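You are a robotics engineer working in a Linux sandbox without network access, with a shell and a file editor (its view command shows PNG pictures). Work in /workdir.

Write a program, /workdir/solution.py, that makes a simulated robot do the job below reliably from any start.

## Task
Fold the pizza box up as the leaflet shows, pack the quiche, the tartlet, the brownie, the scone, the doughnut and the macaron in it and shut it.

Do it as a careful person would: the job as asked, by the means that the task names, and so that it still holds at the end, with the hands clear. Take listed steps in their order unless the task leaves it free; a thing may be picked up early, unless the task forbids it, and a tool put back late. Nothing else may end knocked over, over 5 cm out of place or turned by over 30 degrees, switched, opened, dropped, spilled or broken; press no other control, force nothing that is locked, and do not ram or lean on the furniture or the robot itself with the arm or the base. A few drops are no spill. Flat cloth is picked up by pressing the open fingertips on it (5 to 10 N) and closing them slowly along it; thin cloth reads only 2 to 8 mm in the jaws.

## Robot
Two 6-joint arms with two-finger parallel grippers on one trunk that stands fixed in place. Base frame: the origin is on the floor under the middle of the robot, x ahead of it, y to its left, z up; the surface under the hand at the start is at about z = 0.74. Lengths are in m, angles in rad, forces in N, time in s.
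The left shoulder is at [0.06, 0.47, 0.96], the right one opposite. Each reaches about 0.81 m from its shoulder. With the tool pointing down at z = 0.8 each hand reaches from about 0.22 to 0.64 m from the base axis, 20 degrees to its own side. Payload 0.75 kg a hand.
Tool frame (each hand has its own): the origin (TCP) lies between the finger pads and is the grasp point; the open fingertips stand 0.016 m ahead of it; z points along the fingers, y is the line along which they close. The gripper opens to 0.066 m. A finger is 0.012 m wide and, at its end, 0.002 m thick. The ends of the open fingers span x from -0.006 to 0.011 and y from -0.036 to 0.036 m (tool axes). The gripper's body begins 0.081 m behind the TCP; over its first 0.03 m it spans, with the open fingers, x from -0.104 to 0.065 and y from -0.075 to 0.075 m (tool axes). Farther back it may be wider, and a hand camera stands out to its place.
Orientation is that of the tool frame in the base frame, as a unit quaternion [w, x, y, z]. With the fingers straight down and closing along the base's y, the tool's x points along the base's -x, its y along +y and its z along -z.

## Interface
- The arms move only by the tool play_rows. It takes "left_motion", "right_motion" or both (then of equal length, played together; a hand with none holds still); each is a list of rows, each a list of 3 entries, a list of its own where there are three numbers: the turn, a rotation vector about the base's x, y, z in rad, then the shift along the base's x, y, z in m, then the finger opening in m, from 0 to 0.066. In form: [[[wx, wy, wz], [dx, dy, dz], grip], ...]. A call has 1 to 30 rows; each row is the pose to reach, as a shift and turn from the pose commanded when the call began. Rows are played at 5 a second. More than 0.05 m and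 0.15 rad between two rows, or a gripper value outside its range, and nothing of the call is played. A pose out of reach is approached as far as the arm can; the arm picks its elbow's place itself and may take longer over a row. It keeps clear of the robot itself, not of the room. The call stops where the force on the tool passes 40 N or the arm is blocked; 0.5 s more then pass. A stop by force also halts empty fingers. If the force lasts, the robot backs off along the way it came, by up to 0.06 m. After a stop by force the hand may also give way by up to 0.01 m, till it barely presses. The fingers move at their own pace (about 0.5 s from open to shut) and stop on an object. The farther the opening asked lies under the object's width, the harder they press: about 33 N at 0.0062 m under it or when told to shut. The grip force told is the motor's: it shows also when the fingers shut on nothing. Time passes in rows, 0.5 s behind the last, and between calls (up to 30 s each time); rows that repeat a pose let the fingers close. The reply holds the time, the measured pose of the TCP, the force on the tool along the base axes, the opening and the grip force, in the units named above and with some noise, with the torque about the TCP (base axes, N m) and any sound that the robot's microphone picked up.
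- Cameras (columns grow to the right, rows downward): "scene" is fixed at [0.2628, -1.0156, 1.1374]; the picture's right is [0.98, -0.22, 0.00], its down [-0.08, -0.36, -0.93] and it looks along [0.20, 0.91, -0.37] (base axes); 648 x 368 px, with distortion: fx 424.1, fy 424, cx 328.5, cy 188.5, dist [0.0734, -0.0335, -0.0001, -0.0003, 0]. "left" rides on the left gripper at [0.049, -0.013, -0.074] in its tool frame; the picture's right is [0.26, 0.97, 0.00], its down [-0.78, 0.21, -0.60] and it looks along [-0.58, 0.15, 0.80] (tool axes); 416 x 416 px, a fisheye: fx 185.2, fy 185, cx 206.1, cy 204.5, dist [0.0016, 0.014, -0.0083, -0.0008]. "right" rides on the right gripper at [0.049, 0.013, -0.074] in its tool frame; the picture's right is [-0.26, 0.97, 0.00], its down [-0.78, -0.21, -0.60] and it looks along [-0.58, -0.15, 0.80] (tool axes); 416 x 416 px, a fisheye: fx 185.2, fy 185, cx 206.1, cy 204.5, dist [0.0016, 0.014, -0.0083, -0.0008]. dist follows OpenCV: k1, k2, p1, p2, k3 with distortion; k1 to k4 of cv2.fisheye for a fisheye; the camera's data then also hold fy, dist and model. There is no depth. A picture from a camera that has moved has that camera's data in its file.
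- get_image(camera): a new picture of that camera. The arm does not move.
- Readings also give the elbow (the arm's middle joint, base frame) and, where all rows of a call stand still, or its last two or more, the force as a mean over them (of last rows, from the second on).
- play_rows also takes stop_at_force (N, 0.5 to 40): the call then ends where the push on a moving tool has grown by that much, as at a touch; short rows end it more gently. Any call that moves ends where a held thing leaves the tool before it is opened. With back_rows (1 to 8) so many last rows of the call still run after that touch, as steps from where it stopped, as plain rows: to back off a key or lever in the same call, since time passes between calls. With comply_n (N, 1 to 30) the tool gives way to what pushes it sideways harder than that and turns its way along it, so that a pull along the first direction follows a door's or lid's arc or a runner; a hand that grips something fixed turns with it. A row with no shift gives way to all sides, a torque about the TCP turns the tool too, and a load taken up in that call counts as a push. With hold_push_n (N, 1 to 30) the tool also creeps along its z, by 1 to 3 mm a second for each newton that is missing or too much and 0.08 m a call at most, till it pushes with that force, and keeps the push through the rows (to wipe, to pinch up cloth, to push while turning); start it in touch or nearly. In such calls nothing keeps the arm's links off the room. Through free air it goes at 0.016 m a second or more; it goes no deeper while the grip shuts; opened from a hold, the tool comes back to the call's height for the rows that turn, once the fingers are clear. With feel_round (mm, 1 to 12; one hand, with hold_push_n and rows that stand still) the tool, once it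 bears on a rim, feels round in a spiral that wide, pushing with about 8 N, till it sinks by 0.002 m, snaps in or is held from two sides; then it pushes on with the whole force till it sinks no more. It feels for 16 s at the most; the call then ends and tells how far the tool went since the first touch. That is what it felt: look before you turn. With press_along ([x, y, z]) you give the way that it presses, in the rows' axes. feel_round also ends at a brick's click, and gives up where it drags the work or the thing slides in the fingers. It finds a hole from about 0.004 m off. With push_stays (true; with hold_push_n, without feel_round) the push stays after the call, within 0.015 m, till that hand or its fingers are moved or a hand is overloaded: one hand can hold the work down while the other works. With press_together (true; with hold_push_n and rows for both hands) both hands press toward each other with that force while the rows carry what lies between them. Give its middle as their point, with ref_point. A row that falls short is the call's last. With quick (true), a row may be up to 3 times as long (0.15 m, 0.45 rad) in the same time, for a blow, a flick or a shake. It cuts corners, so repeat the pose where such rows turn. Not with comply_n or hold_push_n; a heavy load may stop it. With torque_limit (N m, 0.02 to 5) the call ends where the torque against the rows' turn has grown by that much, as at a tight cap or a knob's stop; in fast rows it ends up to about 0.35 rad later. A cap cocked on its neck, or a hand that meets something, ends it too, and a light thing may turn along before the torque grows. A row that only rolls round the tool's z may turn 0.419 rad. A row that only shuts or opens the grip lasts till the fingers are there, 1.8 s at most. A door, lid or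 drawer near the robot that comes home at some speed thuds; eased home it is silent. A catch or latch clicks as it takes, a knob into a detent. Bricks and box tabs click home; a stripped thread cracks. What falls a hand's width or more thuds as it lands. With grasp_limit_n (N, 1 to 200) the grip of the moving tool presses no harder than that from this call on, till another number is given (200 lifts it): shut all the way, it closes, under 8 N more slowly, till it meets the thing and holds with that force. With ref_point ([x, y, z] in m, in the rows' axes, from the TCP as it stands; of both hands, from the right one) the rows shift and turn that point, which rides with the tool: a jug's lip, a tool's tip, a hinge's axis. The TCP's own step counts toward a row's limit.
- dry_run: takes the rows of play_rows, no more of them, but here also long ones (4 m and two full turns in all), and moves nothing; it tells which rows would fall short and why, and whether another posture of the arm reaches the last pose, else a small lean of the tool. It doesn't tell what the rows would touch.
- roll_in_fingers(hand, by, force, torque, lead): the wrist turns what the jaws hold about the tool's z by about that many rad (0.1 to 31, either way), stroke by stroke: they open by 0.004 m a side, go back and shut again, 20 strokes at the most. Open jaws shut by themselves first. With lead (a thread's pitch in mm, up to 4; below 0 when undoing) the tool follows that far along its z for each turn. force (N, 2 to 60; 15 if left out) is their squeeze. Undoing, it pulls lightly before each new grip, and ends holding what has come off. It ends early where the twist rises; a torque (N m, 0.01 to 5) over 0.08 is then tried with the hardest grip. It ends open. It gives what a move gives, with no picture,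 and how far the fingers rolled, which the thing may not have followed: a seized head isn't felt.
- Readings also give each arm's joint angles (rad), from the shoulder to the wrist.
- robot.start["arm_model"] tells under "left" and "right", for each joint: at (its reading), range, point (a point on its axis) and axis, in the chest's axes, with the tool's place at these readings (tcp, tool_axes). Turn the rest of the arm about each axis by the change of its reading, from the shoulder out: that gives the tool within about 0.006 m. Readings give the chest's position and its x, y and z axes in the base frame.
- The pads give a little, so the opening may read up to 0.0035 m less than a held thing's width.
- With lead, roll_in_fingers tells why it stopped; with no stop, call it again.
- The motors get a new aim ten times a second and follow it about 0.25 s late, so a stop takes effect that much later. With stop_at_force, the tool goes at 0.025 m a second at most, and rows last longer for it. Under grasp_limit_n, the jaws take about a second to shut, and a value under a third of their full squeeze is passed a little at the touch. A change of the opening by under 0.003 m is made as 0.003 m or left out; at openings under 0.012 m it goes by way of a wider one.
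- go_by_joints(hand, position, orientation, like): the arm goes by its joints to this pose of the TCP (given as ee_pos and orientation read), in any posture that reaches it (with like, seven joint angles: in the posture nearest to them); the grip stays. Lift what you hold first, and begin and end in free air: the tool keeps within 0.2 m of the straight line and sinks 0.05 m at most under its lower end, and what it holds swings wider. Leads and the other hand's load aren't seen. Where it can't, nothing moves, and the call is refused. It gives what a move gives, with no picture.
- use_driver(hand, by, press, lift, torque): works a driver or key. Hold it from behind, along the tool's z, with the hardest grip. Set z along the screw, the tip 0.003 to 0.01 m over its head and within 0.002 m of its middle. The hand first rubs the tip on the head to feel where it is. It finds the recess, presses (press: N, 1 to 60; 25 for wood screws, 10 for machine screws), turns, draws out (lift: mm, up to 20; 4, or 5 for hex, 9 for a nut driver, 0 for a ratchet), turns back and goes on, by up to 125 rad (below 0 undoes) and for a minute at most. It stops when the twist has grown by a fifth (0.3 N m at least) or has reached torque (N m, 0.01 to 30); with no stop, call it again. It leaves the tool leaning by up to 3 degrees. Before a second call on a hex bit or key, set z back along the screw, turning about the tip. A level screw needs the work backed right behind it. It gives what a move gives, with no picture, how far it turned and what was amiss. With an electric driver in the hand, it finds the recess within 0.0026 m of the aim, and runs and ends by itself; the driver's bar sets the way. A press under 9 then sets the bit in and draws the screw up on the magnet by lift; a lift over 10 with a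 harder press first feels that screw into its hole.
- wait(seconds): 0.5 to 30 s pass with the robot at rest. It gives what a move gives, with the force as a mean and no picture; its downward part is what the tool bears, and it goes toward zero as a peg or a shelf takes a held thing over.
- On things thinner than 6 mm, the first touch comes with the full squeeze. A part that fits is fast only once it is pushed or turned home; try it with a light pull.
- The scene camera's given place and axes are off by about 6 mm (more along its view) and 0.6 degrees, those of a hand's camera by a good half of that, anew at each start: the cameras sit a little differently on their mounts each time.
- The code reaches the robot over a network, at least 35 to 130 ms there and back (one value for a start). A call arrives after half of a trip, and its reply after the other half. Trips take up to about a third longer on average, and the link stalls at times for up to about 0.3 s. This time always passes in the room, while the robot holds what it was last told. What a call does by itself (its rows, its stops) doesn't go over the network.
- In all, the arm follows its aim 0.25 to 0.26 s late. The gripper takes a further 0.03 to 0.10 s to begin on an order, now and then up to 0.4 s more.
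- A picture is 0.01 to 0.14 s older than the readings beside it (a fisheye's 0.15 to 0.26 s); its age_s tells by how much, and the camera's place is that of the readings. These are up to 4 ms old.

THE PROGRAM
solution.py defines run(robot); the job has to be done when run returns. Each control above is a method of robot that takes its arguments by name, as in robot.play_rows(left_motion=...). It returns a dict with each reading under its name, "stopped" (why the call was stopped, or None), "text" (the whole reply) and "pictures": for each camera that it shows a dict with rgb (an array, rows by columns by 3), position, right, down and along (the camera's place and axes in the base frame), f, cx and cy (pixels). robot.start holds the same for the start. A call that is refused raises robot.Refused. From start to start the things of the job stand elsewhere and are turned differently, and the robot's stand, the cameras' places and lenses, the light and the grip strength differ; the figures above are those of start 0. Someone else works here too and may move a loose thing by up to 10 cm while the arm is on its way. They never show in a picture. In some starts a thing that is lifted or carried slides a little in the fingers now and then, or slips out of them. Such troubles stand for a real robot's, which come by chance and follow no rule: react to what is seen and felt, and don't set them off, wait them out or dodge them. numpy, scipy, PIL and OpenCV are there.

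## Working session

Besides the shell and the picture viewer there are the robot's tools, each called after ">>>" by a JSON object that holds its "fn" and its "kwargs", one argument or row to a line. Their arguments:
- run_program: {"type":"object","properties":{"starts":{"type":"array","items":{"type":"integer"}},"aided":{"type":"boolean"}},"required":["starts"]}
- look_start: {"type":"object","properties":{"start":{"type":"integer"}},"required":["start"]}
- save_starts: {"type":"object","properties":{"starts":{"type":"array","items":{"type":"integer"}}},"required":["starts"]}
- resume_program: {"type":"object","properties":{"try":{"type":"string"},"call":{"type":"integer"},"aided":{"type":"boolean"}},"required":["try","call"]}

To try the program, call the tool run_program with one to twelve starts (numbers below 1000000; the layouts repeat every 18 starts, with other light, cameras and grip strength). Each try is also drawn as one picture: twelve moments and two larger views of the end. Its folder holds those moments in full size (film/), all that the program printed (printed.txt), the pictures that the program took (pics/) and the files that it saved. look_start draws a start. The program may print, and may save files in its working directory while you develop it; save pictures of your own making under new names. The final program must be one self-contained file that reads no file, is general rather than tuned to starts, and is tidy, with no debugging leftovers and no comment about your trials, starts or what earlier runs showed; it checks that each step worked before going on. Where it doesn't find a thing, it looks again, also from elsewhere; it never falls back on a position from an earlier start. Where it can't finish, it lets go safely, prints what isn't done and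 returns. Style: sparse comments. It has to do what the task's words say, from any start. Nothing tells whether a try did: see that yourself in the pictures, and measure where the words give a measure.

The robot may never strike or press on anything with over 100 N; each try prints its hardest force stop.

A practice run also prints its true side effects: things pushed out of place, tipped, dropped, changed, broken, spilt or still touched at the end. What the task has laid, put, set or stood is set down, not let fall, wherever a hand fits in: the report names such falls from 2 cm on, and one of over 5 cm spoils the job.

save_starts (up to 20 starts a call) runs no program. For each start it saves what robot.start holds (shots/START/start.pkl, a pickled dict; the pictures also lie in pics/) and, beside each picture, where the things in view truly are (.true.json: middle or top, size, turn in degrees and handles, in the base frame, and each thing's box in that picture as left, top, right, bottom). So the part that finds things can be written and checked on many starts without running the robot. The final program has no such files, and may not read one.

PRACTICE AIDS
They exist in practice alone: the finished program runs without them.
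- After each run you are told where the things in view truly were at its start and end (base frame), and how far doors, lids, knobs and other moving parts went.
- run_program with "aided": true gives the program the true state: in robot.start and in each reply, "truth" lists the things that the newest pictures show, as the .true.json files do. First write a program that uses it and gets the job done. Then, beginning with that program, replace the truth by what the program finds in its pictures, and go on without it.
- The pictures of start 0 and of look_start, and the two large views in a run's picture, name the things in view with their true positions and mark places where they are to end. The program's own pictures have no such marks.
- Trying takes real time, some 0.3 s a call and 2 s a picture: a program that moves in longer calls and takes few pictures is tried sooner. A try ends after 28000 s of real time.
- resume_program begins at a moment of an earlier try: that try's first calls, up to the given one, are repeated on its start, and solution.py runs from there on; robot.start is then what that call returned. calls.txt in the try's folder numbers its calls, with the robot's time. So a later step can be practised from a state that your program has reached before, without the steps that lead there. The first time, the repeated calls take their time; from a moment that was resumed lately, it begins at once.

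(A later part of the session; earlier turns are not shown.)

>>> {"fn": "run_program", "kwargs": {
  "starts": [146,147,148,149,150,151,152,153,154,155,156,157]
}}

```text
start 146: the program ran to its end; ended at 1395 s after 862 calls; force stops 0; side effects: none; picture: runs/144_start146/film.png
truly, at the start (base frame, m): pizza box middle [0.435, -0.269, 0.741], turned 176.0 degrees; quiche middle [0.49, 0.216, 0.759], turned -126.0 degrees; pizza box inside top [0.434, -0.27, 0.743], turned 176.0 degrees; tartlet middle [0.442, 0.15, 0.759], turned -126.0 degrees; brownie middle [0.557, 0.168, 0.76], turned -126.0 degrees; scone middle [0.509, 0.101, 0.763], turned -126.0 degrees; doughnut middle [0.623, 0.119, 0.761], turned -126.0 degrees; macaron middle [0.575, 0.053, 0.761], turned -126.0 degrees; pizza box right front ear middle [0.322, -0.133, 0.741], turned to -0.0 degrees (shut 90.0, open 0.0); pizza box right side middle [0.313, -0.26, 0.741], turned to 0.0 degrees (shut 90.0, open 0.0); pizza box front wall middle [0.443, -0.142, 0.741], turned to -0.0 degrees (shut 90.0, open 0.0); pizza box wall top middle [0.445, -0.114, 0.741], turned to -0.0 degrees (shut 90.0, open 0.0); pizza box inner wall middle [0.447, -0.086, 0.741], turned to 0.0 degrees (shut 90.0, open 0.0); pizza box right back ear middle [0.305, -0.386, 0.741], turned to 0.0 degrees (shut 90.0, open 0.0); pizza box back wall middle [0.426, -0.395, 0.741], turned to -0.0 degrees (shut 90.0, open 0.0); pizza box left front ear middle [0.564, -0.15, 0.741], turned to -0.0 degrees (shut 90.0, open 0.0)
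truly, at the end (base frame, m): pizza box middle [0.36, -0.048, 0.741], turned 179.0 degrees; pizza box inside top [0.36, -0.05, 0.743], turned 179.0 degrees; pizza box back wall middle [0.358, -0.151, 0.767], turned to 87.6 degrees (shut 90.0, open 0.0); pizza box lid middle [0.36, -0.055, 0.788], turned to 94.3 degrees (shut 90.0, open 0.0); pizza box right lid wing middle [0.269, -0.051, 0.768], turned to 93.0 degrees (shut 90.0, open 0.0); pizza box wall top middle [0.362, 0.05, 0.792], turned to 89.9 degrees (shut 90.0, open 0.0); pizza box right front ear middle [0.295, 0.051, 0.767], turned to 89.6 degrees (shut 90.0, open 0.0); pizza box right side middle [0.263, -0.046, 0.767], turned to 89.6 degrees (shut 90.0, open 0.0); pizza box front wall middle [0.362, 0.054, 0.767], turned to 89.4 degrees (shut 90.0, open 0.0); pizza box inner wall middle [0.362, 0.046, 0.767], turned to 89.2 degrees (shut 90.0, open 0.0); pizza box left side middle [0.457, -0.05, 0.767], turned to 89.6 degrees (shut 90.0, open 0.0); pastry board middle [0.533, 0.135, 0.745], turned -126.0 degrees
truly, parts that move: pizza box right front ear turns from 90 (shut) to 0 (open) degrees: -0 at the start, -7.7 to 172 on the way, 89.6 at the end; pizza box right side turns from 90 (shut) to 0 (open) degrees: 0 at the start, 0 to 138.3 on the way, 89.6 at the end; pizza box front wall turns from 90 (shut) to 0 (open) degrees: -0 at the start, -0.1 to 91.2 on the way, 89.4 at the end; pizza box wall top turns from 90 (shut) to 0 (open) degrees: -0 at the start, -0.3 to 98.4 on the way, 89.9 at the end; pizza box inner wall turns from 90 (shut) to 0 (open) degrees: 0 at the start, 0 to 112.1 on the way, 89.2 at the end; pizza box right back ear turns from 90 (shut) to 0 (open) degrees: 0 at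 the start, -7.6 to 172 on the way, 89.4 at the end; pizza box back wall turns from 90 (shut) to 0 (open) degrees: -0 at the start, -1.5 to 90.6 on the way, 87.6 at the end; pizza box left front ear turns from 90 (shut) to 0 (open) degrees: -0 at the start, -8 to 172 on the way, 89.6 at the end
folding the back ear+: the ear is in the way
The box is folded, packed and shut.

start 147: the program ran to its end; ended at 1330 s after 851 calls; force stops 0; side effects: none; picture: runs/144_start147/film.png
truly, at the start (base frame, m): pizza box middle [0.415, -0.166, 0.741], turned 151.0 degrees; quiche middle [0.541, 0.125, 0.759], turned 76.0 degrees; pizza box inside top [0.415, -0.168, 0.743], turned 151.0 degrees; tartlet middle [0.561, 0.205, 0.759], turned 76.0 degrees; brownie middle [0.461, 0.145, 0.76], turned 76.0 degrees; scone middle [0.481, 0.225, 0.763], turned 76.0 degrees; doughnut middle [0.382, 0.165, 0.761], turned 76.0 degrees; macaron middle [0.402, 0.245, 0.761], turned 76.0 degrees; pizza box right side middle [0.309, -0.108, 0.741], turned to 0.0 degrees (shut 90.0, open 0.0); pastry board middle [0.471, 0.185, 0.745], turned 76.0 degrees; pizza box right front ear middle [0.371, 0.004, 0.741], turned to 0.0 degrees (shut 90.0, open 0.0); pizza box right back ear middle [0.248, -0.218, 0.741], turned to 0.0 degrees (shut 90.0, open 0.0); pizza box front wall middle [0.477, -0.055, 0.741], turned to -0.0 degrees (shut 90.0, open 0.0); pizza box wall top middle [0.49, -0.03, 0.741], turned to -0.0 degrees (shut 90.0, open 0.0); pizza box inner wall middle [0.504, -0.006, 0.741], turned to 0.0 degrees (shut 90.0, open 0.0); pizza box back wall middle [0.354, -0.277, 0.741], turned to -0.0 degrees (shut 90.0, open 0.0)
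truly, at the end (base frame, m): pizza box middle [0.365, -0.054, 0.741], turned 179.0 degrees; pizza box inside top [0.365, -0.056, 0.743], turned 179.0 degrees; pizza box right back ear middle [0.294, -0.151, 0.767], turned to 89.4 degrees (shut 90.0, open 0.0); pizza box back wall middle [0.362, -0.157, 0.767], turned to 87.6 degrees (shut 90.0, open 0.0); pastry board middle [0.472, 0.185, 0.745], turned 76.0 degrees; pizza box lid middle [0.364, -0.061, 0.788], turned to 94.3 degrees (shut 90.0, open 0.0); pizza box right lid wing middle [0.274, -0.056, 0.768], turned to 93.9 degrees (shut 90.0, open 0.0); pizza box wall top middle [0.367, 0.044, 0.791], turned to 91.0 degrees (shut 90.0, open 0.0); pizza box right side middle [0.268, -0.052, 0.767], turned to 89.6 degrees (shut 90.0, open 0.0); pizza box front wall middle [0.367, 0.048, 0.767], turned to 89.5 degrees (shut 90.0, open 0.0); pizza box inner wall middle [0.367, 0.041, 0.767], turned to 88.8 degrees (shut 90.0, open 0.0); pizza box left side middle [0.461, -0.056, 0.767], turned to 89.6 degrees (shut 90.0, open 0.0)
truly, parts that move: pizza box right side turns from 90 (shut) to 0 (open) degrees: 0 at the start, 0 to 141.3 on the way, 89.6 at the end; pizza box right front ear turns from 90 (shut) to 0 (open) degrees: 0 at the start, -13.9 to 172 on the way, 89.6 at the end; pizza box right back ear turns from 90 (shut) to 0 (open) degrees: 0 at the start, -13.9 to 172 on the way, 89.4 at the end; pizza box front wall turns from 90 (shut) to 0 (open) degrees: -0 at the start, -0.9 to 91.2 on the way, 89.5 at the end; pizza box wall top turns from 90 (shut) to 0 (open) degrees: -0 at the start, -0.3 to 97.7 on the way, 91 at the end; pizza box inner wall turns from 90 (shut) to 0 (open) degrees: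 0 at the start, 0 to 109.1 on the way, 88.8 at the end; pizza box back wall turns from 90 (shut) to 0 (open) degrees: -0 at the start, -1.8 to 90.5 on the way, 87.6 at the end; pizza box left side turns from 90 (shut) to 0 (open) degrees: 0 at the start, 0 to 137.3 on the way, 89.6 at the end
locking the front wall: the card does not give way
The box is folded, packed and shut.

start 148: the program ran to its end; ended at 1118 s after 722 calls; force stops 0; side effects: none; picture: runs/144_start148/film.png
truly, at the start (base frame, m): pizza box middle [0.445, -0.257, 0.741], turned -155.0 degrees; quiche middle [0.6, 0.196, 0.759], turned 101.0 degrees; pizza box inside top [0.445, -0.259, 0.743], turned -155.0 degrees; tartlet middle [0.583, 0.276, 0.759], turned 101.0 degrees; brownie middle [0.519, 0.179, 0.76], turned 101.0 degrees; scone middle [0.503, 0.26, 0.763], turned 101.0 degrees; doughnut middle [0.439, 0.163, 0.761], turned 101.0 degrees; macaron middle [0.423, 0.243, 0.761], turned 101.0 degrees; pizza box inner wall middle [0.368, -0.091, 0.741], turned to 0.0 degrees (shut 90.0, open 0.0); pizza box wall top middle [0.38, -0.116, 0.741], turned to -0.0 degrees (shut 90.0, open 0.0); pizza box front wall middle [0.392, -0.142, 0.741], turned to -0.0 degrees (shut 90.0, open 0.0); pizza box right front ear middle [0.281, -0.192, 0.741], turned to -0.0 degrees (shut 90.0, open 0.0); pizza box left front ear middle [0.502, -0.091, 0.741], turned to -0.0 degrees (shut 90.0, open 0.0); pizza box right side middle [0.334, -0.308, 0.741], turned to 0.0 degrees (shut 90.0, open 0.0); pizza box left side middle [0.555, -0.206, 0.741], turned to 0.0 degrees (shut 90.0, open 0.0); pastry board middle [0.511, 0.219, 0.745], turned 101.0 degrees
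truly, at the end (base frame, m): pizza box inside top [0.372, -0.037, 0.743], turned 176.0 degrees; pizza box back wall middle [0.365, -0.138, 0.767], turned to 87.6 degrees (shut 90.0, open 0.0); pizza box wall top middle [0.38, 0.063, 0.792], turned to 90.0 degrees (shut 90.0, open 0.0); pastry board middle [0.511, 0.22, 0.745], turned 101.0 degrees; pizza box front wall middle [0.38, 0.066, 0.767], turned to 89.4 degrees (shut 90.0, open 0.0); pizza box inner wall middle [0.379, 0.059, 0.767], turned to 89.2 degrees (shut 90.0, open 0.0); pizza box lid middle [0.372, -0.043, 0.788], turned to 94.3 degrees (shut 90.0, open 0.0); pizza box lid flap middle [0.379, 0.054, 0.764], turned to 85.4 degrees (shut 90.0, open 0.0); pizza box right lid wing middle [0.281, -0.033, 0.768], turned to 91.5 degrees (shut 90.0, open 0.0); pizza box right side middle [0.276, -0.029, 0.767], turned to 89.6 degrees (shut 90.0, open 0.0); pizza box left side middle [0.469, -0.043, 0.767], turned to 89.6 degrees (shut 90.0, open 0.0)
truly, parts that move: pizza box inner wall turns from 90 (shut) to 0 (open) degrees: 0 at the start, 0 to 109.4 on the way, 89.2 at the end; pizza box wall top turns from 90 (shut) to 0 (open) degrees: -0 at the start, -0.3 to 97 on the way, 90 at the end; pizza box front wall turns from 90 (shut) to 0 (open) degrees: -0 at the start, -0.3 to 91.2 on the way, 89.4 at the end; pizza box right front ear turns from 90 (shut) to 0 (open) degrees: -0 at the start, -7.1 to 172 on the way, 89.6 at the end; pizza box left front ear turns from 90 (shut) to 0 (open) degrees: -0 at the start, -6.5 to 172 on the way, 89.6 at the end; pizza box right side turns from 90 (shut) to 0 (open) degrees: 0 at the start, 0 to 138 on the way, 89.6 at the end; pizza box left side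 turns from 90 (shut) to 0 (open) degrees: 0 at the start, 0 to 137.7 on the way, 89.6 at the end; pizza box back wall turns from 90 (shut) to 0 (open) degrees: -0 at the start, -2.3 to 90.9 on the way, 87.6 at the end
The box is folded, packed and shut.

start 149: the program ran to its end; ended at 1363 s after 898 calls; force stops 0; side effects: none; picture: runs/144_start149/film.png
truly, at the start (base frame, m): pizza box middle [0.439, -0.247, 0.741], turned -169.0 degrees; quiche middle [0.44, 0.303, 0.759], turned -122.0 degrees; pizza box inside top [0.44, -0.249, 0.743], turned -169.0 degrees; tartlet middle [0.397, 0.233, 0.759], turned -122.0 degrees; brownie middle [0.51, 0.26, 0.76], turned -122.0 degrees; scone middle [0.467, 0.19, 0.763], turned -122.0 degrees; doughnut middle [0.58, 0.217, 0.761], turned -122.0 degrees; macaron middle [0.537, 0.147, 0.761], turned -122.0 degrees; pizza box right front ear middle [0.295, -0.146, 0.741], turned to -0.0 degrees (shut 90.0, open 0.0); pizza box wall top middle [0.409, -0.095, 0.741], turned to -0.0 degrees (shut 90.0, open 0.0); pizza box front wall middle [0.415, -0.123, 0.741], turned to -0.0 degrees (shut 90.0, open 0.0); pizza box inner wall middle [0.404, -0.068, 0.741], turned to 0.0 degrees (shut 90.0, open 0.0); pizza box right side middle [0.32, -0.271, 0.741], turned to 0.0 degrees (shut 90.0, open 0.0); pizza box left front ear middle [0.534, -0.098, 0.741], turned to -0.0 degrees (shut 90.0, open 0.0); pizza box left side middle [0.559, -0.224, 0.741], turned to 0.0 degrees (shut 90.0, open 0.0); pizza box right back ear middle [0.345, -0.395, 0.741], turned to 0.0 degrees (shut 90.0, open 0.0)
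truly, at the end (base frame, m): pizza box middle [0.353, -0.032, 0.741], turned -178.0 degrees; pizza box inside top [0.354, -0.034, 0.743], turned -178.0 degrees; pizza box right back ear middle [0.288, -0.132, 0.767], turned to 89.5 degrees (shut 90.0, open 0.0); pizza box back wall middle [0.356, -0.135, 0.767], turned to 87.6 degrees (shut 90.0, open 0.0); pizza box wall top middle [0.351, 0.067, 0.792], turned to 89.1 degrees (shut 90.0, open 0.0); pastry board middle [0.489, 0.225, 0.745], turned -122.0 degrees; pizza box lid middle [0.354, -0.039, 0.788], turned to 94.3 degrees (shut 90.0, open 0.0); pizza box front wall middle [0.351, 0.07, 0.767], turned to 89.4 degrees (shut 90.0, open 0.0); pizza box right lid wing middle [0.262, -0.039, 0.768], turned to 90.8 degrees (shut 90.0, open 0.0); pizza box inner wall middle [0.351, 0.063, 0.767], turned to 90.1 degrees (shut 90.0, open 0.0); pizza box right side middle [0.257, -0.035, 0.767], turned to 89.6 degrees (shut 90.0, open 0.0); pizza box left side middle [0.45, -0.029, 0.767], turned to 89.6 degrees (shut 90.0, open 0.0)
truly, parts that move: pizza box right front ear turns from 90 (shut) to 0 (open) degrees: -0 at the start, -6.1 to 172 on the way, 89.6 at the end; pizza box wall top turns from 90 (shut) to 0 (open) degrees: -0 at the start, -0.3 to 97.3 on the way, 89.1 at the end; pizza box front wall turns from 90 (shut) to 0 (open) degrees: -0 at the start, -0.6 to 91.6 on the way, 89.4 at the end; pizza box inner wall turns from 90 (shut) to 0 (open) degrees: 0 at the start, -0.1 to 109.6 on the way, 90.1 at the end; pizza box right side turns from 90 (shut) to 0 (open) degrees: 0 at the start, 0 to 137.5 on the way, 89.6 at the end; pizza box left front ear turns from 90 (shut) to 0 (open) degrees: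 -0 at the start, -6 to 172 on the way, 89.6 at the end; pizza box left side turns from 90 (shut) to 0 (open) degrees: 0 at the start, 0 to 137.5 on the way, 89.6 at the end; pizza box right back ear turns from 90 (shut) to 0 (open) degrees: 0 at the start, -6 to 172 on the way, 89.5 at the end
packing the quiche: it has moved
The box is folded, packed and shut.

start 150: the program ran to its end; ended at 1249 s after 791 calls; force stops 0; side effects: none; picture: runs/144_start150/film.png
truly, at the start (base frame, m): pizza box middle [0.497, -0.192, 0.741], turned -169.0 degrees; quiche middle [0.533, 0.101, 0.759], turned 4.0 degrees; pizza box inside top [0.497, -0.193, 0.743], turned -169.0 degrees; tartlet middle [0.615, 0.106, 0.759], turned 4.0 degrees; brownie middle [0.528, 0.183, 0.76], turned 4.0 degrees; scone middle [0.61, 0.188, 0.763], turned 4.0 degrees; doughnut middle [0.523, 0.265, 0.761], turned 4.0 degrees; macaron middle [0.604, 0.27, 0.761], turned 4.0 degrees; pizza box right front ear middle [0.353, -0.09, 0.741], turned to -0.0 degrees (shut 90.0, open 0.0); pizza box right side middle [0.378, -0.215, 0.741], turned to 0.0 degrees (shut 90.0, open 0.0); pizza box front wall middle [0.472, -0.067, 0.741], turned to -0.0 degrees (shut 90.0, open 0.0); pizza box wall top middle [0.467, -0.039, 0.741], turned to -0.0 degrees (shut 90.0, open 0.0); pizza box inner wall middle [0.461, -0.012, 0.741], turned to 0.0 degrees (shut 90.0, open 0.0); pastry board middle [0.569, 0.185, 0.745], turned 4.0 degrees; pizza box right back ear middle [0.402, -0.339, 0.741], turned to 0.0 degrees (shut 90.0, open 0.0); pizza box back wall middle [0.522, -0.316, 0.741], turned to -0.0 degrees (shut 90.0, open 0.0)
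truly, at the end (base frame, m): pizza box middle [0.362, -0.047, 0.741], turned 179.0 degrees; pizza box inside top [0.362, -0.048, 0.743], turned 179.0 degrees; pizza box back wall middle [0.361, -0.149, 0.767], turned to 87.6 degrees (shut 90.0, open 0.0); pizza box wall top middle [0.363, 0.052, 0.792], turned to 89.2 degrees (shut 90.0, open 0.0); pizza box lid middle [0.362, -0.054, 0.788], turned to 94.3 degrees (shut 90.0, open 0.0); pizza box right lid wing middle [0.271, -0.05, 0.768], turned to 91.2 degrees (shut 90.0, open 0.0); pizza box front wall middle [0.363, 0.055, 0.767], turned to 89.4 degrees (shut 90.0, open 0.0); pizza box right side middle [0.266, -0.046, 0.767], turned to 89.6 degrees (shut 90.0, open 0.0); pizza box inner wall middle [0.363, 0.048, 0.767], turned to 90.0 degrees (shut 90.0, open 0.0); pastry board middle [0.569, 0.185, 0.745], turned 4.0 degrees; pizza box left side middle [0.459, -0.047, 0.767], turned to 89.6 degrees (shut 90.0, open 0.0)
truly, parts that move: pizza box right front ear turns from 90 (shut) to 0 (open) degrees: -0 at the start, -6 to 172 on the way, 89.6 at the end; pizza box right side turns from 90 (shut) to 0 (open) degrees: 0 at the start, 0 to 137.5 on the way, 89.6 at the end; pizza box front wall turns from 90 (shut) to 0 (open) degrees: -0 at the start, -0 to 91.3 on the way, 89.4 at the end; pizza box wall top turns from 90 (shut) to 0 (open) degrees: -0 at the start, -0.2 to 98.1 on the way, 89.2 at the end; pizza box inner wall turns from 90 (shut) to 0 (open) degrees: 0 at the start, 0 to 110.4 on the way, 90 at the end; pizza box right back ear turns from 90 (shut) to 0 (open) degrees: 0 at the start, -6 to 172 on the way, 89.5 at the end; pizza box back wall turns from 90 (shut) to 0 (open) degrees: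 -0 at the start, -2.1 to 90.5 on the way, 87.6 at the end; pizza box left side turns from 90 (shut) to 0 (open) degrees: 0 at the start, 0 to 142.3 on the way, 89.6 at the end
folding the side+: the box is not seen
The box is folded, packed and shut.

start 151: the program ran to its end; ended at 1340 s after 855 calls; force stops 0; side effects: none; picture: runs/144_start151/film.png
truly, at the start (base frame, m): pizza box middle [0.384, -0.092, 0.741], turned -148.0 degrees; quiche middle [0.606, 0.345, 0.759], turned 154.0 degrees; pizza box inside top [0.385, -0.094, 0.743], turned -148.0 degrees; tartlet middle [0.532, 0.381, 0.759], turned 154.0 degrees; brownie middle [0.569, 0.272, 0.76], turned 154.0 degrees; scone middle [0.496, 0.308, 0.763], turned 154.0 degrees; doughnut middle [0.533, 0.198, 0.761], turned 154.0 degrees; macaron middle [0.459, 0.234, 0.761], turned 154.0 degrees; pizza box front wall middle [0.318, 0.016, 0.741], turned to -0.0 degrees (shut 90.0, open 0.0); pizza box wall top middle [0.303, 0.04, 0.741], turned to -0.0 degrees (shut 90.0, open 0.0); pizza box inner wall middle [0.288, 0.064, 0.741], turned to 0.0 degrees (shut 90.0, open 0.0); pizza box right front ear middle [0.214, -0.047, 0.741], turned to -0.0 degrees (shut 90.0, open 0.0); pizza box right side middle [0.28, -0.156, 0.741], turned to 0.0 degrees (shut 90.0, open 0.0); pizza box left front ear middle [0.421, 0.08, 0.741], turned to -0.0 degrees (shut 90.0, open 0.0); pastry board middle [0.533, 0.29, 0.745], turned 154.0 degrees; pizza box left side middle [0.488, -0.029, 0.741], turned to 0.0 degrees (shut 90.0, open 0.0)
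truly, at the end (base frame, m): pizza box middle [0.373, -0.05, 0.741], turned 179.0 degrees; pizza box inside top [0.373, -0.051, 0.743], turned 179.0 degrees; pizza box right back ear middle [0.303, -0.147, 0.767], turned to 89.4 degrees (shut 90.0, open 0.0); pizza box back wall middle [0.372, -0.152, 0.767], turned to 87.6 degrees (shut 90.0, open 0.0); pastry board middle [0.533, 0.29, 0.745], turned 154.0 degrees; pizza box lid middle [0.373, -0.057, 0.788], turned to 94.4 degrees (shut 90.0, open 0.0); pizza box wall top middle [0.375, 0.049, 0.792], turned to 87.6 degrees (shut 90.0, open 0.0); pizza box right lid wing middle [0.282, -0.052, 0.768], turned to 92.8 degrees (shut 90.0, open 0.0); pizza box right side middle [0.277, -0.048, 0.767], turned to 89.6 degrees (shut 90.0, open 0.0); pizza box front wall middle [0.375, 0.052, 0.767], turned to 89.4 degrees (shut 90.0, open 0.0); pizza box inner wall middle [0.375, 0.045, 0.767], turned to 91.5 degrees (shut 90.0, open 0.0); pizza box left side middle [0.47, -0.051, 0.767], turned to 89.6 degrees (shut 90.0, open 0.0)
truly, parts that move: pizza box front wall turns from 90 (shut) to 0 (open) degrees: -0 at the start, -0 to 91.2 on the way, 89.4 at the end; pizza box wall top turns from 90 (shut) to 0 (open) degrees: -0 at the start, -0.3 to 98.6 on the way, 87.6 at the end; pizza box inner wall turns from 90 (shut) to 0 (open) degrees: 0 at the start, 0 to 110.1 on the way, 91.5 at the end; pizza box right front ear turns from 90 (shut) to 0 (open) degrees: -0 at the start, -7.6 to 172 on the way, 89.6 at the end; pizza box right side turns from 90 (shut) to 0 (open) degrees: 0 at the start, 0 to 138.3 on the way, 89.6 at the end; pizza box left front ear turns from 90 (shut) to 0 (open) degrees: -0 at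 the start, -8.2 to 172 on the way, 89.6 at the end; pizza box left side turns from 90 (shut) to 0 (open) degrees: 0 at the start, 0 to 138.5 on the way, 89.6 at the end; pizza box back wall turns from 90 (shut) to 0 (open) degrees: -0 at the start, -2.7 to 90.5 on the way, 87.6 at the end
folding the back ear+: the ear is in the way
The box is folded, packed and shut.

start 152: the program ran to its end; ended at 1306 s after 872 calls; force stops 0; side effects: bake doughnut was dropped, not set down; doughnut was let fall 5 cm into its place; picture: runs/144_start152/film.png
truly, at the start (base frame, m): pizza box middle [0.327, -0.091, 0.741], turned -168.0 degrees; quiche middle [0.392, 0.179, 0.759], turned -23.0 degrees; pizza box inside top [0.328, -0.093, 0.743], turned -168.0 degrees; tartlet middle [0.468, 0.147, 0.759], turned -23.0 degrees; brownie middle [0.424, 0.255, 0.76], turned -23.0 degrees; scone middle [0.5, 0.222, 0.763], turned -23.0 degrees; doughnut middle [0.456, 0.33, 0.761], turned -23.0 degrees; macaron middle [0.532, 0.298, 0.761], turned -23.0 degrees; pastry board middle [0.462, 0.239, 0.745], turned -23.0 degrees; pizza box left side middle [0.446, -0.066, 0.741], turned to 0.0 degrees (shut 90.0, open 0.0); pizza box front wall middle [0.302, 0.033, 0.741], turned to -0.0 degrees (shut 90.0, open 0.0); pizza box wall top middle [0.296, 0.061, 0.741], turned to -0.0 degrees (shut 90.0, open 0.0); pizza box left front ear middle [0.42, 0.058, 0.741], turned to -0.0 degrees (shut 90.0, open 0.0); pizza box right side middle [0.208, -0.116, 0.741], turned to 0.0 degrees (shut 90.0, open 0.0); pizza box back wall middle [0.353, -0.215, 0.741], turned to -0.0 degrees (shut 90.0, open 0.0); pizza box inner wall middle [0.29, 0.088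, 0.741], turned to 0.0 degrees (shut 90.0, open 0.0)
truly, at the end (base frame, m): pizza box middle [0.365, -0.057, 0.741], turned -180.0 degrees; quiche middle [0.402, -0.116, 0.752], turned -27.0 degrees; pizza box inside top [0.365, -0.058, 0.743], turned -180.0 degrees; tartlet middle [0.331, -0.114, 0.752], turned -40.0 degrees; brownie middle [0.402, -0.061, 0.753], turned 1.0 degrees; scone middle [0.33, -0.065, 0.756], turned -51.0 degrees; doughnut middle [0.438, -0.105, 0.764], turned -33.0 degrees; macaron middle [0.532, 0.298, 0.761], turned -23.0 degrees; pizza box right lid wing middle [0.274, -0.3, 0.794], turned to 91.4 degrees (shut 90.0, open 0.0); pizza box lid flap middle [0.365, -0.402, 0.815], turned to 58.2 degrees (shut 90.0, open 0.0); pizza box lid middle [0.365, -0.301, 0.774], turned to 0.0 degrees (shut 90.0, open 0.0); pizza box left lid wing middle [0.456, -0.3, 0.794], turned to 92.6 degrees (shut 90.0, open 0.0); pizza box right back ear middle [0.296, -0.156, 0.767], turned to 88.7 degrees (shut 90.0, open 0.0); pizza box back wall middle [0.365, -0.183, 0.747], turned to 12.9 degrees (shut 90.0, open 0.0); pastry board middle [0.462, 0.238, 0.745], turned -23.0 degrees; pizza box left back ear middle [0.434, -0.157, 0.767], turned to 86.6 degrees (shut 90.0, open 0.0)
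truly, parts that move: pizza box left side turns from 90 (shut) to 0 (open) degrees: 0 at the start, 0 to 140.7 on the way, 89.2 at the end; pizza box front wall turns from 90 (shut) to 0 (open) degrees: -0 at the start, -0 to 91 on the way, 89.4 at the end; pizza box wall top turns from 90 (shut) to 0 (open) degrees: -0 at the start, -0.3 to 97.9 on the way, 90.6 at the end; pizza box left front ear turns from 90 (shut) to 0 (open) degrees: -0 at the start, -9 to 172 on the way, 89.6 at the end; pizza box right side turns from 90 (shut) to 0 (open) degrees: 0 at the start, 0 to 138.1 on the way, 89.2 at the end; pizza box back wall turns from 90 (shut) to 0 (open) degrees: -0 at the start, -2.2 to 14.2 on the way, 12.9 at the end; pizza box inner wall turns from 90 (shut) to 0 (open) degrees: 0 at the start, 0 to 110 on the way, 88.6 at the end; pizza box left back ear turns from 90 (shut) to 0 (open) degrees: 0 at the start, -9 to 168.2 on the way, 86.6 at the end
packing the scone: it has moved
packing the doughnut: it has moved
packing the doughnut: out of reach
packing the doughnut: out of reach
packing the doughnut: out of reach
packing the doughnut: out of reach
packing the doughnut: out of reach
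packing the doughnut: out of reach
packing the doughnut: out of reach
packing the doughnut: out of reach
Not done: packing the doughnut, packing the macaron, shutting the lid

start 153: the program ran to its end; ended at 1350 s after 913 calls; force stops 0; side effects: none; picture: runs/144_start153/film.png
truly, at the start (base frame, m): pizza box middle [0.45, -0.125, 0.741], turned -176.0 degrees; quiche middle [0.624, 0.323, 0.759], turned 153.0 degrees; pizza box inside top [0.45, -0.126, 0.743], turned -176.0 degrees; tartlet middle [0.551, 0.361, 0.759], turned 153.0 degrees; brownie middle [0.586, 0.25, 0.76], turned 153.0 degrees; scone middle [0.513, 0.288, 0.763], turned 153.0 degrees; doughnut middle [0.548, 0.177, 0.761], turned 153.0 degrees; macaron middle [0.476, 0.215, 0.761], turned 153.0 degrees; pizza box right front ear middle [0.319, -0.006, 0.741], turned to -0.0 degrees (shut 90.0, open 0.0); pizza box right side middle [0.328, -0.133, 0.741], turned to 0.0 degrees (shut 90.0, open 0.0); pizza box front wall middle [0.44, 0.002, 0.741], turned to -0.0 degrees (shut 90.0, open 0.0); pizza box wall top middle [0.438, 0.03, 0.741], turned to -0.0 degrees (shut 90.0, open 0.0); pastry board middle [0.55, 0.269, 0.745], turned 153.0 degrees; pizza box inner wall middle [0.436, 0.058, 0.741], turned to 0.0 degrees (shut 90.0, open 0.0); pizza box right back ear middle [0.338, -0.259, 0.741], turned to 0.0 degrees (shut 90.0, open 0.0); pizza box back wall middle [0.459, -0.251, 0.741], turned to -0.0 degrees (shut 90.0, open 0.0)
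truly, at the end (base frame, m): pizza box middle [0.37, -0.053, 0.741], turned 177.0 degrees; pizza box inside top [0.37, -0.055, 0.743], turned 177.0 degrees; pizza box right back ear middle [0.297, -0.148, 0.767], turned to 89.5 degrees (shut 90.0, open 0.0); pizza box back wall middle [0.365, -0.156, 0.767], turned to 87.6 degrees (shut 90.0, open 0.0); pizza box lid middle [0.37, -0.061, 0.788], turned to 94.3 degrees (shut 90.0, open 0.0); pizza box wall top middle [0.375, 0.045, 0.792], turned to 90.2 degrees (shut 90.0, open 0.0); pizza box right lid wing middle [0.279, -0.053, 0.768], turned to 94.1 degrees (shut 90.0, open 0.0); pizza box right side middle [0.273, -0.049, 0.767], turned to 89.6 degrees (shut 90.0, open 0.0); pastry board middle [0.55, 0.269, 0.745], turned 153.0 degrees; pizza box front wall middle [0.375, 0.048, 0.767], turned to 89.4 degrees (shut 90.0, open 0.0); pizza box inner wall middle [0.375, 0.041, 0.767], turned to 89.0 degrees (shut 90.0, open 0.0); pizza box left side middle [0.467, -0.058, 0.767], turned to 89.6 degrees (shut 90.0, open 0.0)
truly, parts that move: pizza box right front ear turns from 90 (shut) to 0 (open) degrees: -0 at the start, -7.1 to 172 on the way, 89.6 at the end; pizza box right side turns from 90 (shut) to 0 (open) degrees: 0 at the start, 0 to 138 on the way, 89.6 at the end; pizza box front wall turns from 90 (shut) to 0 (open) degrees: -0 at the start, -0 to 91.4 on the way, 89.4 at the end; pizza box wall top turns from 90 (shut) to 0 (open) degrees: -0 at the start, -0.2 to 98.6 on the way, 90.2 at the end; pizza box inner wall turns from 90 (shut) to 0 (open) degrees: 0 at the start, 0 to 109.9 on the way, 89 at the end; pizza box right back ear turns from 90 (shut) to 0 (open) degrees: 0 at the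 start, -7 to 172 on the way, 89.5 at the end; pizza box back wall turns from 90 (shut) to 0 (open) degrees: -0 at the start, -2 to 90.5 on the way, 87.6 at the end; pizza box left side turns from 90 (shut) to 0 (open) degrees: 0 at the start, 0 to 137.9 on the way, 89.6 at the end
folding the front ear+: the ear is in the way
locking the front wall: row 2 (row 2: joint 2 at its end (1 is at the shoulder); short by 0.009 m and 0.017 rad)
packing the quiche: it has moved
The box is folded, packed and shut.

start 154: the program ran to its end; ended at 1340 s after 875 calls; force stops 0; side effects: none; picture: runs/144_start154/film.png
truly, at the start (base frame, m): pizza box middle [0.389, -0.093, 0.741], turned 155.0 degrees; quiche middle [0.563, 0.382, 0.759], turned -174.0 degrees; pizza box inside top [0.388, -0.095, 0.743], turned 155.0 degrees; tartlet middle [0.481, 0.373, 0.759], turned -174.0 degrees; brownie middle [0.571, 0.3, 0.76], turned -174.0 degrees; scone middle [0.489, 0.292, 0.763], turned -174.0 degrees; doughnut middle [0.58, 0.219, 0.761], turned -174.0 degrees; macaron middle [0.498, 0.21, 0.761], turned -174.0 degrees; pizza box right side middle [0.278, -0.042, 0.741], turned to 0.0 degrees (shut 90.0, open 0.0); pizza box right front ear middle [0.332, 0.074, 0.741], turned to -0.0 degrees (shut 90.0, open 0.0); pizza box right back ear middle [0.225, -0.157, 0.741], turned to 0.0 degrees (shut 90.0, open 0.0); pastry board middle [0.53, 0.296, 0.745], turned -174.0 degrees; pizza box front wall middle [0.442, 0.022, 0.741], turned to -0.0 degrees (shut 90.0, open 0.0); pizza box wall top middle [0.454, 0.048, 0.741], turned to -0.0 degrees (shut 90.0, open 0.0); pizza box back wall middle [0.335, -0.208, 0.741], turned to -0.0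 degrees (shut 90.0, open 0.0); pizza box inner wall middle [0.466, 0.073, 0.741], turned to 0.0 degrees (shut 90.0, open 0.0)
truly, at the end (base frame, m): pizza box middle [0.372, -0.051, 0.741], turned -179.0 degrees; pizza box inside top [0.372, -0.052, 0.743], turned -179.0 degrees; pizza box back wall middle [0.374, -0.153, 0.767], turned to 87.6 degrees (shut 90.0, open 0.0); pastry board middle [0.53, 0.296, 0.745], turned -174.0 degrees; pizza box lid middle [0.373, -0.058, 0.788], turned to 94.3 degrees (shut 90.0, open 0.0); pizza box right lid wing middle [0.281, -0.056, 0.768], turned to 91.3 degrees (shut 90.0, open 0.0); pizza box right side middle [0.276, -0.052, 0.767], turned to 89.6 degrees (shut 90.0, open 0.0); pizza box wall top middle [0.371, 0.048, 0.792], turned to 90.2 degrees (shut 90.0, open 0.0); pizza box front wall middle [0.371, 0.051, 0.767], turned to 89.4 degrees (shut 90.0, open 0.0); pizza box inner wall middle [0.371, 0.044, 0.767], turned to 89.0 degrees (shut 90.0, open 0.0); pizza box lid flap middle [0.371, 0.039, 0.764], turned to 85.4 degrees (shut 90.0, open 0.0); pizza box left side middle [0.469, -0.049, 0.767], turned to 89.6 degrees (shut 90.0, open 0.0)
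truly, parts that move: pizza box right side turns from 90 (shut) to 0 (open) degrees: 0 at the start, 0 to 138.5 on the way, 89.6 at the end; pizza box right front ear turns from 90 (shut) to 0 (open) degrees: -0 at the start, -8.2 to 169.7 on the way, 89.6 at the end; pizza box right back ear turns from 90 (shut) to 0 (open) degrees: 0 at the start, -8.2 to 172 on the way, 89.4 at the end; pizza box front wall turns from 90 (shut) to 0 (open) degrees: -0 at the start, -0.1 to 90.9 on the way, 89.4 at the end; pizza box wall top turns from 90 (shut) to 0 (open) degrees: -0 at the start, -0.3 to 97.6 on the way, 90.2 at the end; pizza box back wall turns from 90 (shut) to 0 (open) degrees: -0 at the start, -2.2 to 90.5 on the way, 87.6 at the end; pizza box inner wall turns from 90 (shut) to 0 (open) degrees: 0 at the start, 0 to 110.4 on the way, 89 at the end; pizza box left side turns from 90 (shut) to 0 (open) degrees: 0 at the start, 0 to 139.4 on the way, 89.6 at the end
packing the quiche: it has moved
The box is folded, packed and shut.

start 155: the program ran to its end; ended at 1200 s after 768 calls; force stops 0; side effects: none; picture: runs/144_start155/film.png
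truly, at the start (base frame, m): pizza box middle [0.386, -0.155, 0.741], turned 179.0 degrees; quiche middle [0.513, 0.328, 0.759], turned -131.0 degrees; pizza box inside top [0.386, -0.156, 0.743], turned 179.0 degrees; tartlet middle [0.459, 0.266, 0.759], turned -131.0 degrees; brownie middle [0.575, 0.274, 0.76], turned -131.0 degrees; scone middle [0.521, 0.212, 0.763], turned -131.0 degrees; doughnut middle [0.636, 0.22, 0.761], turned -131.0 degrees; macaron middle [0.582, 0.158, 0.761], turned -131.0 degrees; pizza box front wall middle [0.388, -0.028, 0.741], turned to -0.0 degrees (shut 90.0, open 0.0); pizza box wall top middle [0.388, 0.0, 0.741], turned to -0.0 degrees (shut 90.0, open 0.0); pizza box right front ear middle [0.266, -0.025, 0.741], turned to -0.0 degrees (shut 90.0, open 0.0); pizza box inner wall middle [0.389, 0.028, 0.741], turned to 0.0 degrees (shut 90.0, open 0.0); pizza box right side middle [0.264, -0.153, 0.741], turned to 0.0 degrees (shut 90.0, open 0.0); pizza box left front ear middle [0.509, -0.029, 0.741], turned to -0.0 degrees (shut 90.0, open 0.0); pizza box left side middle [0.507, -0.157, 0.741], turned to 0.0 degrees (shut 90.0, open 0.0); pizza box back wall middle [0.384, -0.281, 0.741], turned to -0.0 degrees (shut 90.0, open 0.0)
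truly, at the end (base frame, m): pizza box middle [0.362, -0.044, 0.741], turned 178.0 degrees; pizza box inside top [0.362, -0.045, 0.743], turned 178.0 degrees; pizza box back wall middle [0.358, -0.146, 0.767], turned to 87.6 degrees (shut 90.0, open 0.0); pizza box lid middle [0.361, -0.051, 0.788], turned to 94.4 degrees (shut 90.0, open 0.0); pizza box wall top middle [0.365, 0.055, 0.792], turned to 89.5 degrees (shut 90.0, open 0.0); pizza box right lid wing middle [0.27, -0.045, 0.768], turned to 92.3 degrees (shut 90.0, open 0.0); pizza box right side middle [0.265, -0.04, 0.767], turned to 89.6 degrees (shut 90.0, open 0.0); pizza box front wall middle [0.366, 0.058, 0.767], turned to 89.4 degrees (shut 90.0, open 0.0); pizza box inner wall middle [0.365, 0.051, 0.767], turned to 89.7 degrees (shut 90.0, open 0.0); pizza box lid flap middle [0.365, 0.046, 0.764], turned to 85.4 degrees (shut 90.0, open 0.0); pastry board middle [0.548, 0.243, 0.745], turned -131.0 degrees; pizza box left side middle [0.458, -0.047, 0.767], turned to 89.6 degrees (shut 90.0, open 0.0)
truly, parts that move: pizza box front wall turns from 90 (shut) to 0 (open) degrees: -0 at the start, -0.7 to 90.9 on the way, 89.4 at the end; pizza box wall top turns from 90 (shut) to 0 (open) degrees: -0 at the start, -0.2 to 98.6 on the way, 89.5 at the end; pizza box right front ear turns from 90 (shut) to 0 (open) degrees: -0 at the start, -5.7 to 172 on the way, 89.6 at the end; pizza box inner wall turns from 90 (shut) to 0 (open) degrees: 0 at the start, 0 to 110.3 on the way, 89.7 at the end; pizza box right side turns from 90 (shut) to 0 (open) degrees: 0 at the start, 0 to 137.3 on the way, 89.6 at the end; pizza box left front ear turns from 90 (shut) to 0 (open) degrees: -0 at the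 start, -10.5 to 172 on the way, 89.6 at the end; pizza box left side turns from 90 (shut) to 0 (open) degrees: 0 at the start, 0 to 139.6 on the way, 89.6 at the end; pizza box back wall turns from 90 (shut) to 0 (open) degrees: -0 at the start, -2.6 to 90.7 on the way, 87.6 at the end
The box is folded, packed and shut.

start 156: the program ran to its end; ended at 1280 s after 843 calls; force stops 0; side effects: none; picture: runs/144_start156/film.png
truly, at the start (base frame, m): pizza box middle [0.498, -0.194, 0.741], turned -169.0 degrees; quiche middle [0.39, 0.165, 0.759], turned -34.0 degrees; pizza box inside top [0.499, -0.196, 0.743], turned -169.0 degrees; tartlet middle [0.459, 0.119, 0.759], turned -34.0 degrees; brownie middle [0.436, 0.233, 0.76], turned -34.0 degrees; scone middle [0.504, 0.188, 0.763], turned -34.0 degrees; doughnut middle [0.481, 0.301, 0.761], turned -34.0 degrees; macaron middle [0.549, 0.256, 0.761], turned -34.0 degrees; pizza box right front ear middle [0.354, -0.093, 0.741], turned to -0.0 degrees (shut 90.0, open 0.0); pastry board middle [0.47, 0.21, 0.745], turned -34.0 degrees; pizza box wall top middle [0.467, -0.042, 0.741], turned to -0.0 degrees (shut 90.0, open 0.0); pizza box inner wall middle [0.462, -0.015, 0.741], turned to 0.0 degrees (shut 90.0, open 0.0); pizza box front wall middle [0.473, -0.07, 0.741], turned to -0.0 degrees (shut 90.0, open 0.0); pizza box right side middle [0.379, -0.218, 0.741], turned to 0.0 degrees (shut 90.0, open 0.0); pizza box left front ear middle [0.592, -0.045, 0.741], turned to -0.0 degrees (shut 90.0, open 0.0); pizza box right back ear middle [0.404, -0.342, 0.741], turned to 0.0 degrees (shut 90.0, open 0.0)
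truly, at the end (base frame, m): pizza box middle [0.363, -0.055, 0.741], turned -180.0 degrees; pizza box inside top [0.363, -0.056, 0.743], turned -180.0 degrees; pizza box right back ear middle [0.295, -0.154, 0.767], turned to 89.4 degrees (shut 90.0, open 0.0); pizza box back wall middle [0.364, -0.157, 0.767], turned to 87.6 degrees (shut 90.0, open 0.0); pastry board middle [0.47, 0.211, 0.745], turned -33.0 degrees; pizza box lid middle [0.363, -0.062, 0.788], turned to 94.3 degrees (shut 90.0, open 0.0); pizza box right lid wing middle [0.272, -0.06, 0.768], turned to 91.8 degrees (shut 90.0, open 0.0); pizza box right side middle [0.267, -0.055, 0.767], turned to 89.6 degrees (shut 90.0, open 0.0); pizza box wall top middle [0.363, 0.044, 0.791], turned to 91.9 degrees (shut 90.0, open 0.0); pizza box front wall middle [0.363, 0.047, 0.767], turned to 89.4 degrees (shut 90.0, open 0.0); pizza box inner wall middle [0.363, 0.04, 0.767], turned to 87.3 degrees (shut 90.0, open 0.0); pizza box left side middle [0.46, -0.054, 0.767], turned to 89.6 degrees (shut 90.0, open 0.0)
truly, parts that move: pizza box right front ear turns from 90 (shut) to 0 (open) degrees: -0 at the start, -8.5 to 172 on the way, 89.6 at the end; pizza box wall top turns from 90 (shut) to 0 (open) degrees: -0 at the start, -0.3 to 98.4 on the way, 91.9 at the end; pizza box inner wall turns from 90 (shut) to 0 (open) degrees: 0 at the start, 0 to 109.1 on the way, 87.3 at the end; pizza box front wall turns from 90 (shut) to 0 (open) degrees: -0 at the start, -0.6 to 91 on the way, 89.4 at the end; pizza box right side turns from 90 (shut) to 0 (open) degrees: 0 at the start, 0 to 138.7 on the way, 89.6 at the end; pizza box left front ear turns from 90 (shut) to 0 (open) degrees: -0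 at the start, -7.8 to 172 on the way, 89.6 at the end; pizza box right back ear turns from 90 (shut) to 0 (open) degrees: 0 at the start, -8.5 to 172 on the way, 89.4 at the end; pizza box back wall turns from 90 (shut) to 0 (open) degrees: -0 at the start, -2.6 to 90.5 on the way, 87.6 at the end
packing the brownie: it has moved
The box is folded, packed and shut.

start 157: the program ran to its end; ended at 1136 s after 712 calls; force stops 1, the hardest at 40 N; side effects: none; picture: runs/144_start157/film.png
truly, at the start (base frame, m): pizza box middle [0.407, -0.22, 0.741], turned -172.0 degrees; quiche middle [0.401, 0.252, 0.759], turned -91.0 degrees; pizza box inside top [0.407, -0.221, 0.743], turned -172.0 degrees; tartlet middle [0.399, 0.17, 0.759], turned -91.0 degrees; brownie middle [0.483, 0.25, 0.76], turned -91.0 degrees; scone middle [0.481, 0.168, 0.763], turned -91.0 degrees; doughnut middle [0.565, 0.248, 0.761], turned -91.0 degrees; macaron middle [0.563, 0.166, 0.761], turned -91.0 degrees; pastry board middle [0.482, 0.209, 0.745], turned -91.0 degrees; pizza box right front ear middle [0.269, -0.11, 0.741], turned to -0.0 degrees (shut 90.0, open 0.0); pizza box inner wall middle [0.382, -0.038, 0.741], turned to 0.0 degrees (shut 90.0, open 0.0); pizza box wall top middle [0.386, -0.066, 0.741], turned to -0.0 degrees (shut 90.0, open 0.0); pizza box front wall middle [0.39, -0.094, 0.741], turned to -0.0 degrees (shut 90.0, open 0.0); pizza box right side middle [0.287, -0.237, 0.741], turned to 0.0 degrees (shut 90.0, open 0.0); pizza box left front ear middle [0.51, -0.077, 0.741], turned to -0.0 degrees (shut 90.0, open 0.0); pizza box left side middle [0.528, -0.203, 0.741], turned to 0.0 degrees (shut 90.0, open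 0.0)
truly, at the end (base frame, m): pizza box middle [0.362, -0.044, 0.741], turned -180.0 degrees; pizza box inside top [0.362, -0.046, 0.743], turned -180.0 degrees; pizza box back wall middle [0.363, -0.147, 0.767], turned to 87.6 degrees (shut 90.0, open 0.0); pastry board middle [0.482, 0.209, 0.745], turned -91.0 degrees; pizza box wall top middle [0.362, 0.054, 0.792], turned to 89.5 degrees (shut 90.0, open 0.0); pizza box lid middle [0.362, -0.051, 0.788], turned to 94.3 degrees (shut 90.0, open 0.0); pizza box right lid wing middle [0.271, -0.049, 0.768], turned to 91.2 degrees (shut 90.0, open 0.0); pizza box right side middle [0.266, -0.044, 0.767], turned to 89.6 degrees (shut 90.0, open 0.0); pizza box front wall middle [0.362, 0.058, 0.767], turned to 89.4 degrees (shut 90.0, open 0.0); pizza box inner wall middle [0.362, 0.051, 0.767], turned to 89.7 degrees (shut 90.0, open 0.0); pizza box left side middle [0.459, -0.044, 0.767], turned to 89.6 degrees (shut 90.0, open 0.0)
truly, parts that move: pizza box right front ear turns from 90 (shut) to 0 (open) degrees: -0 at the start, -10.5 to 172 on the way, 89.6 at the end; pizza box inner wall turns from 90 (shut) to 0 (open) degrees: 0 at the start, 0 to 111.7 on the way, 89.7 at the end; pizza box wall top turns from 90 (shut) to 0 (open) degrees: -0 at the start, -0.3 to 97.2 on the way, 89.5 at the end; pizza box front wall turns from 90 (shut) to 0 (open) degrees: -0 at the start, -0 to 91 on the way, 89.4 at the end; pizza box right side turns from 90 (shut) to 0 (open) degrees: 0 at the start, 0 to 139.6 on the way, 89.6 at the end; pizza box left front ear turns from 90 (shut) to 0 (open) degrees: -0 at the start, -4.4 to 172 on the way, 89.6 at the end; pizza box left side turns from 90 (shut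) to 0 (open) degrees: 0 at the start, 0 to 136.7 on the way, 89.6 at the end; pizza box right back ear turns from 90 (shut) to 0 (open) degrees: 0 at the start, -10.4 to 172 on the way, 89.5 at the end
folding the side-: stopped in row 6 (right hand): the force on the tool passed its limit at 40 N (the readings are from after the stop); the commanded pose is now the measured one
The box is folded, packed and shut.
```

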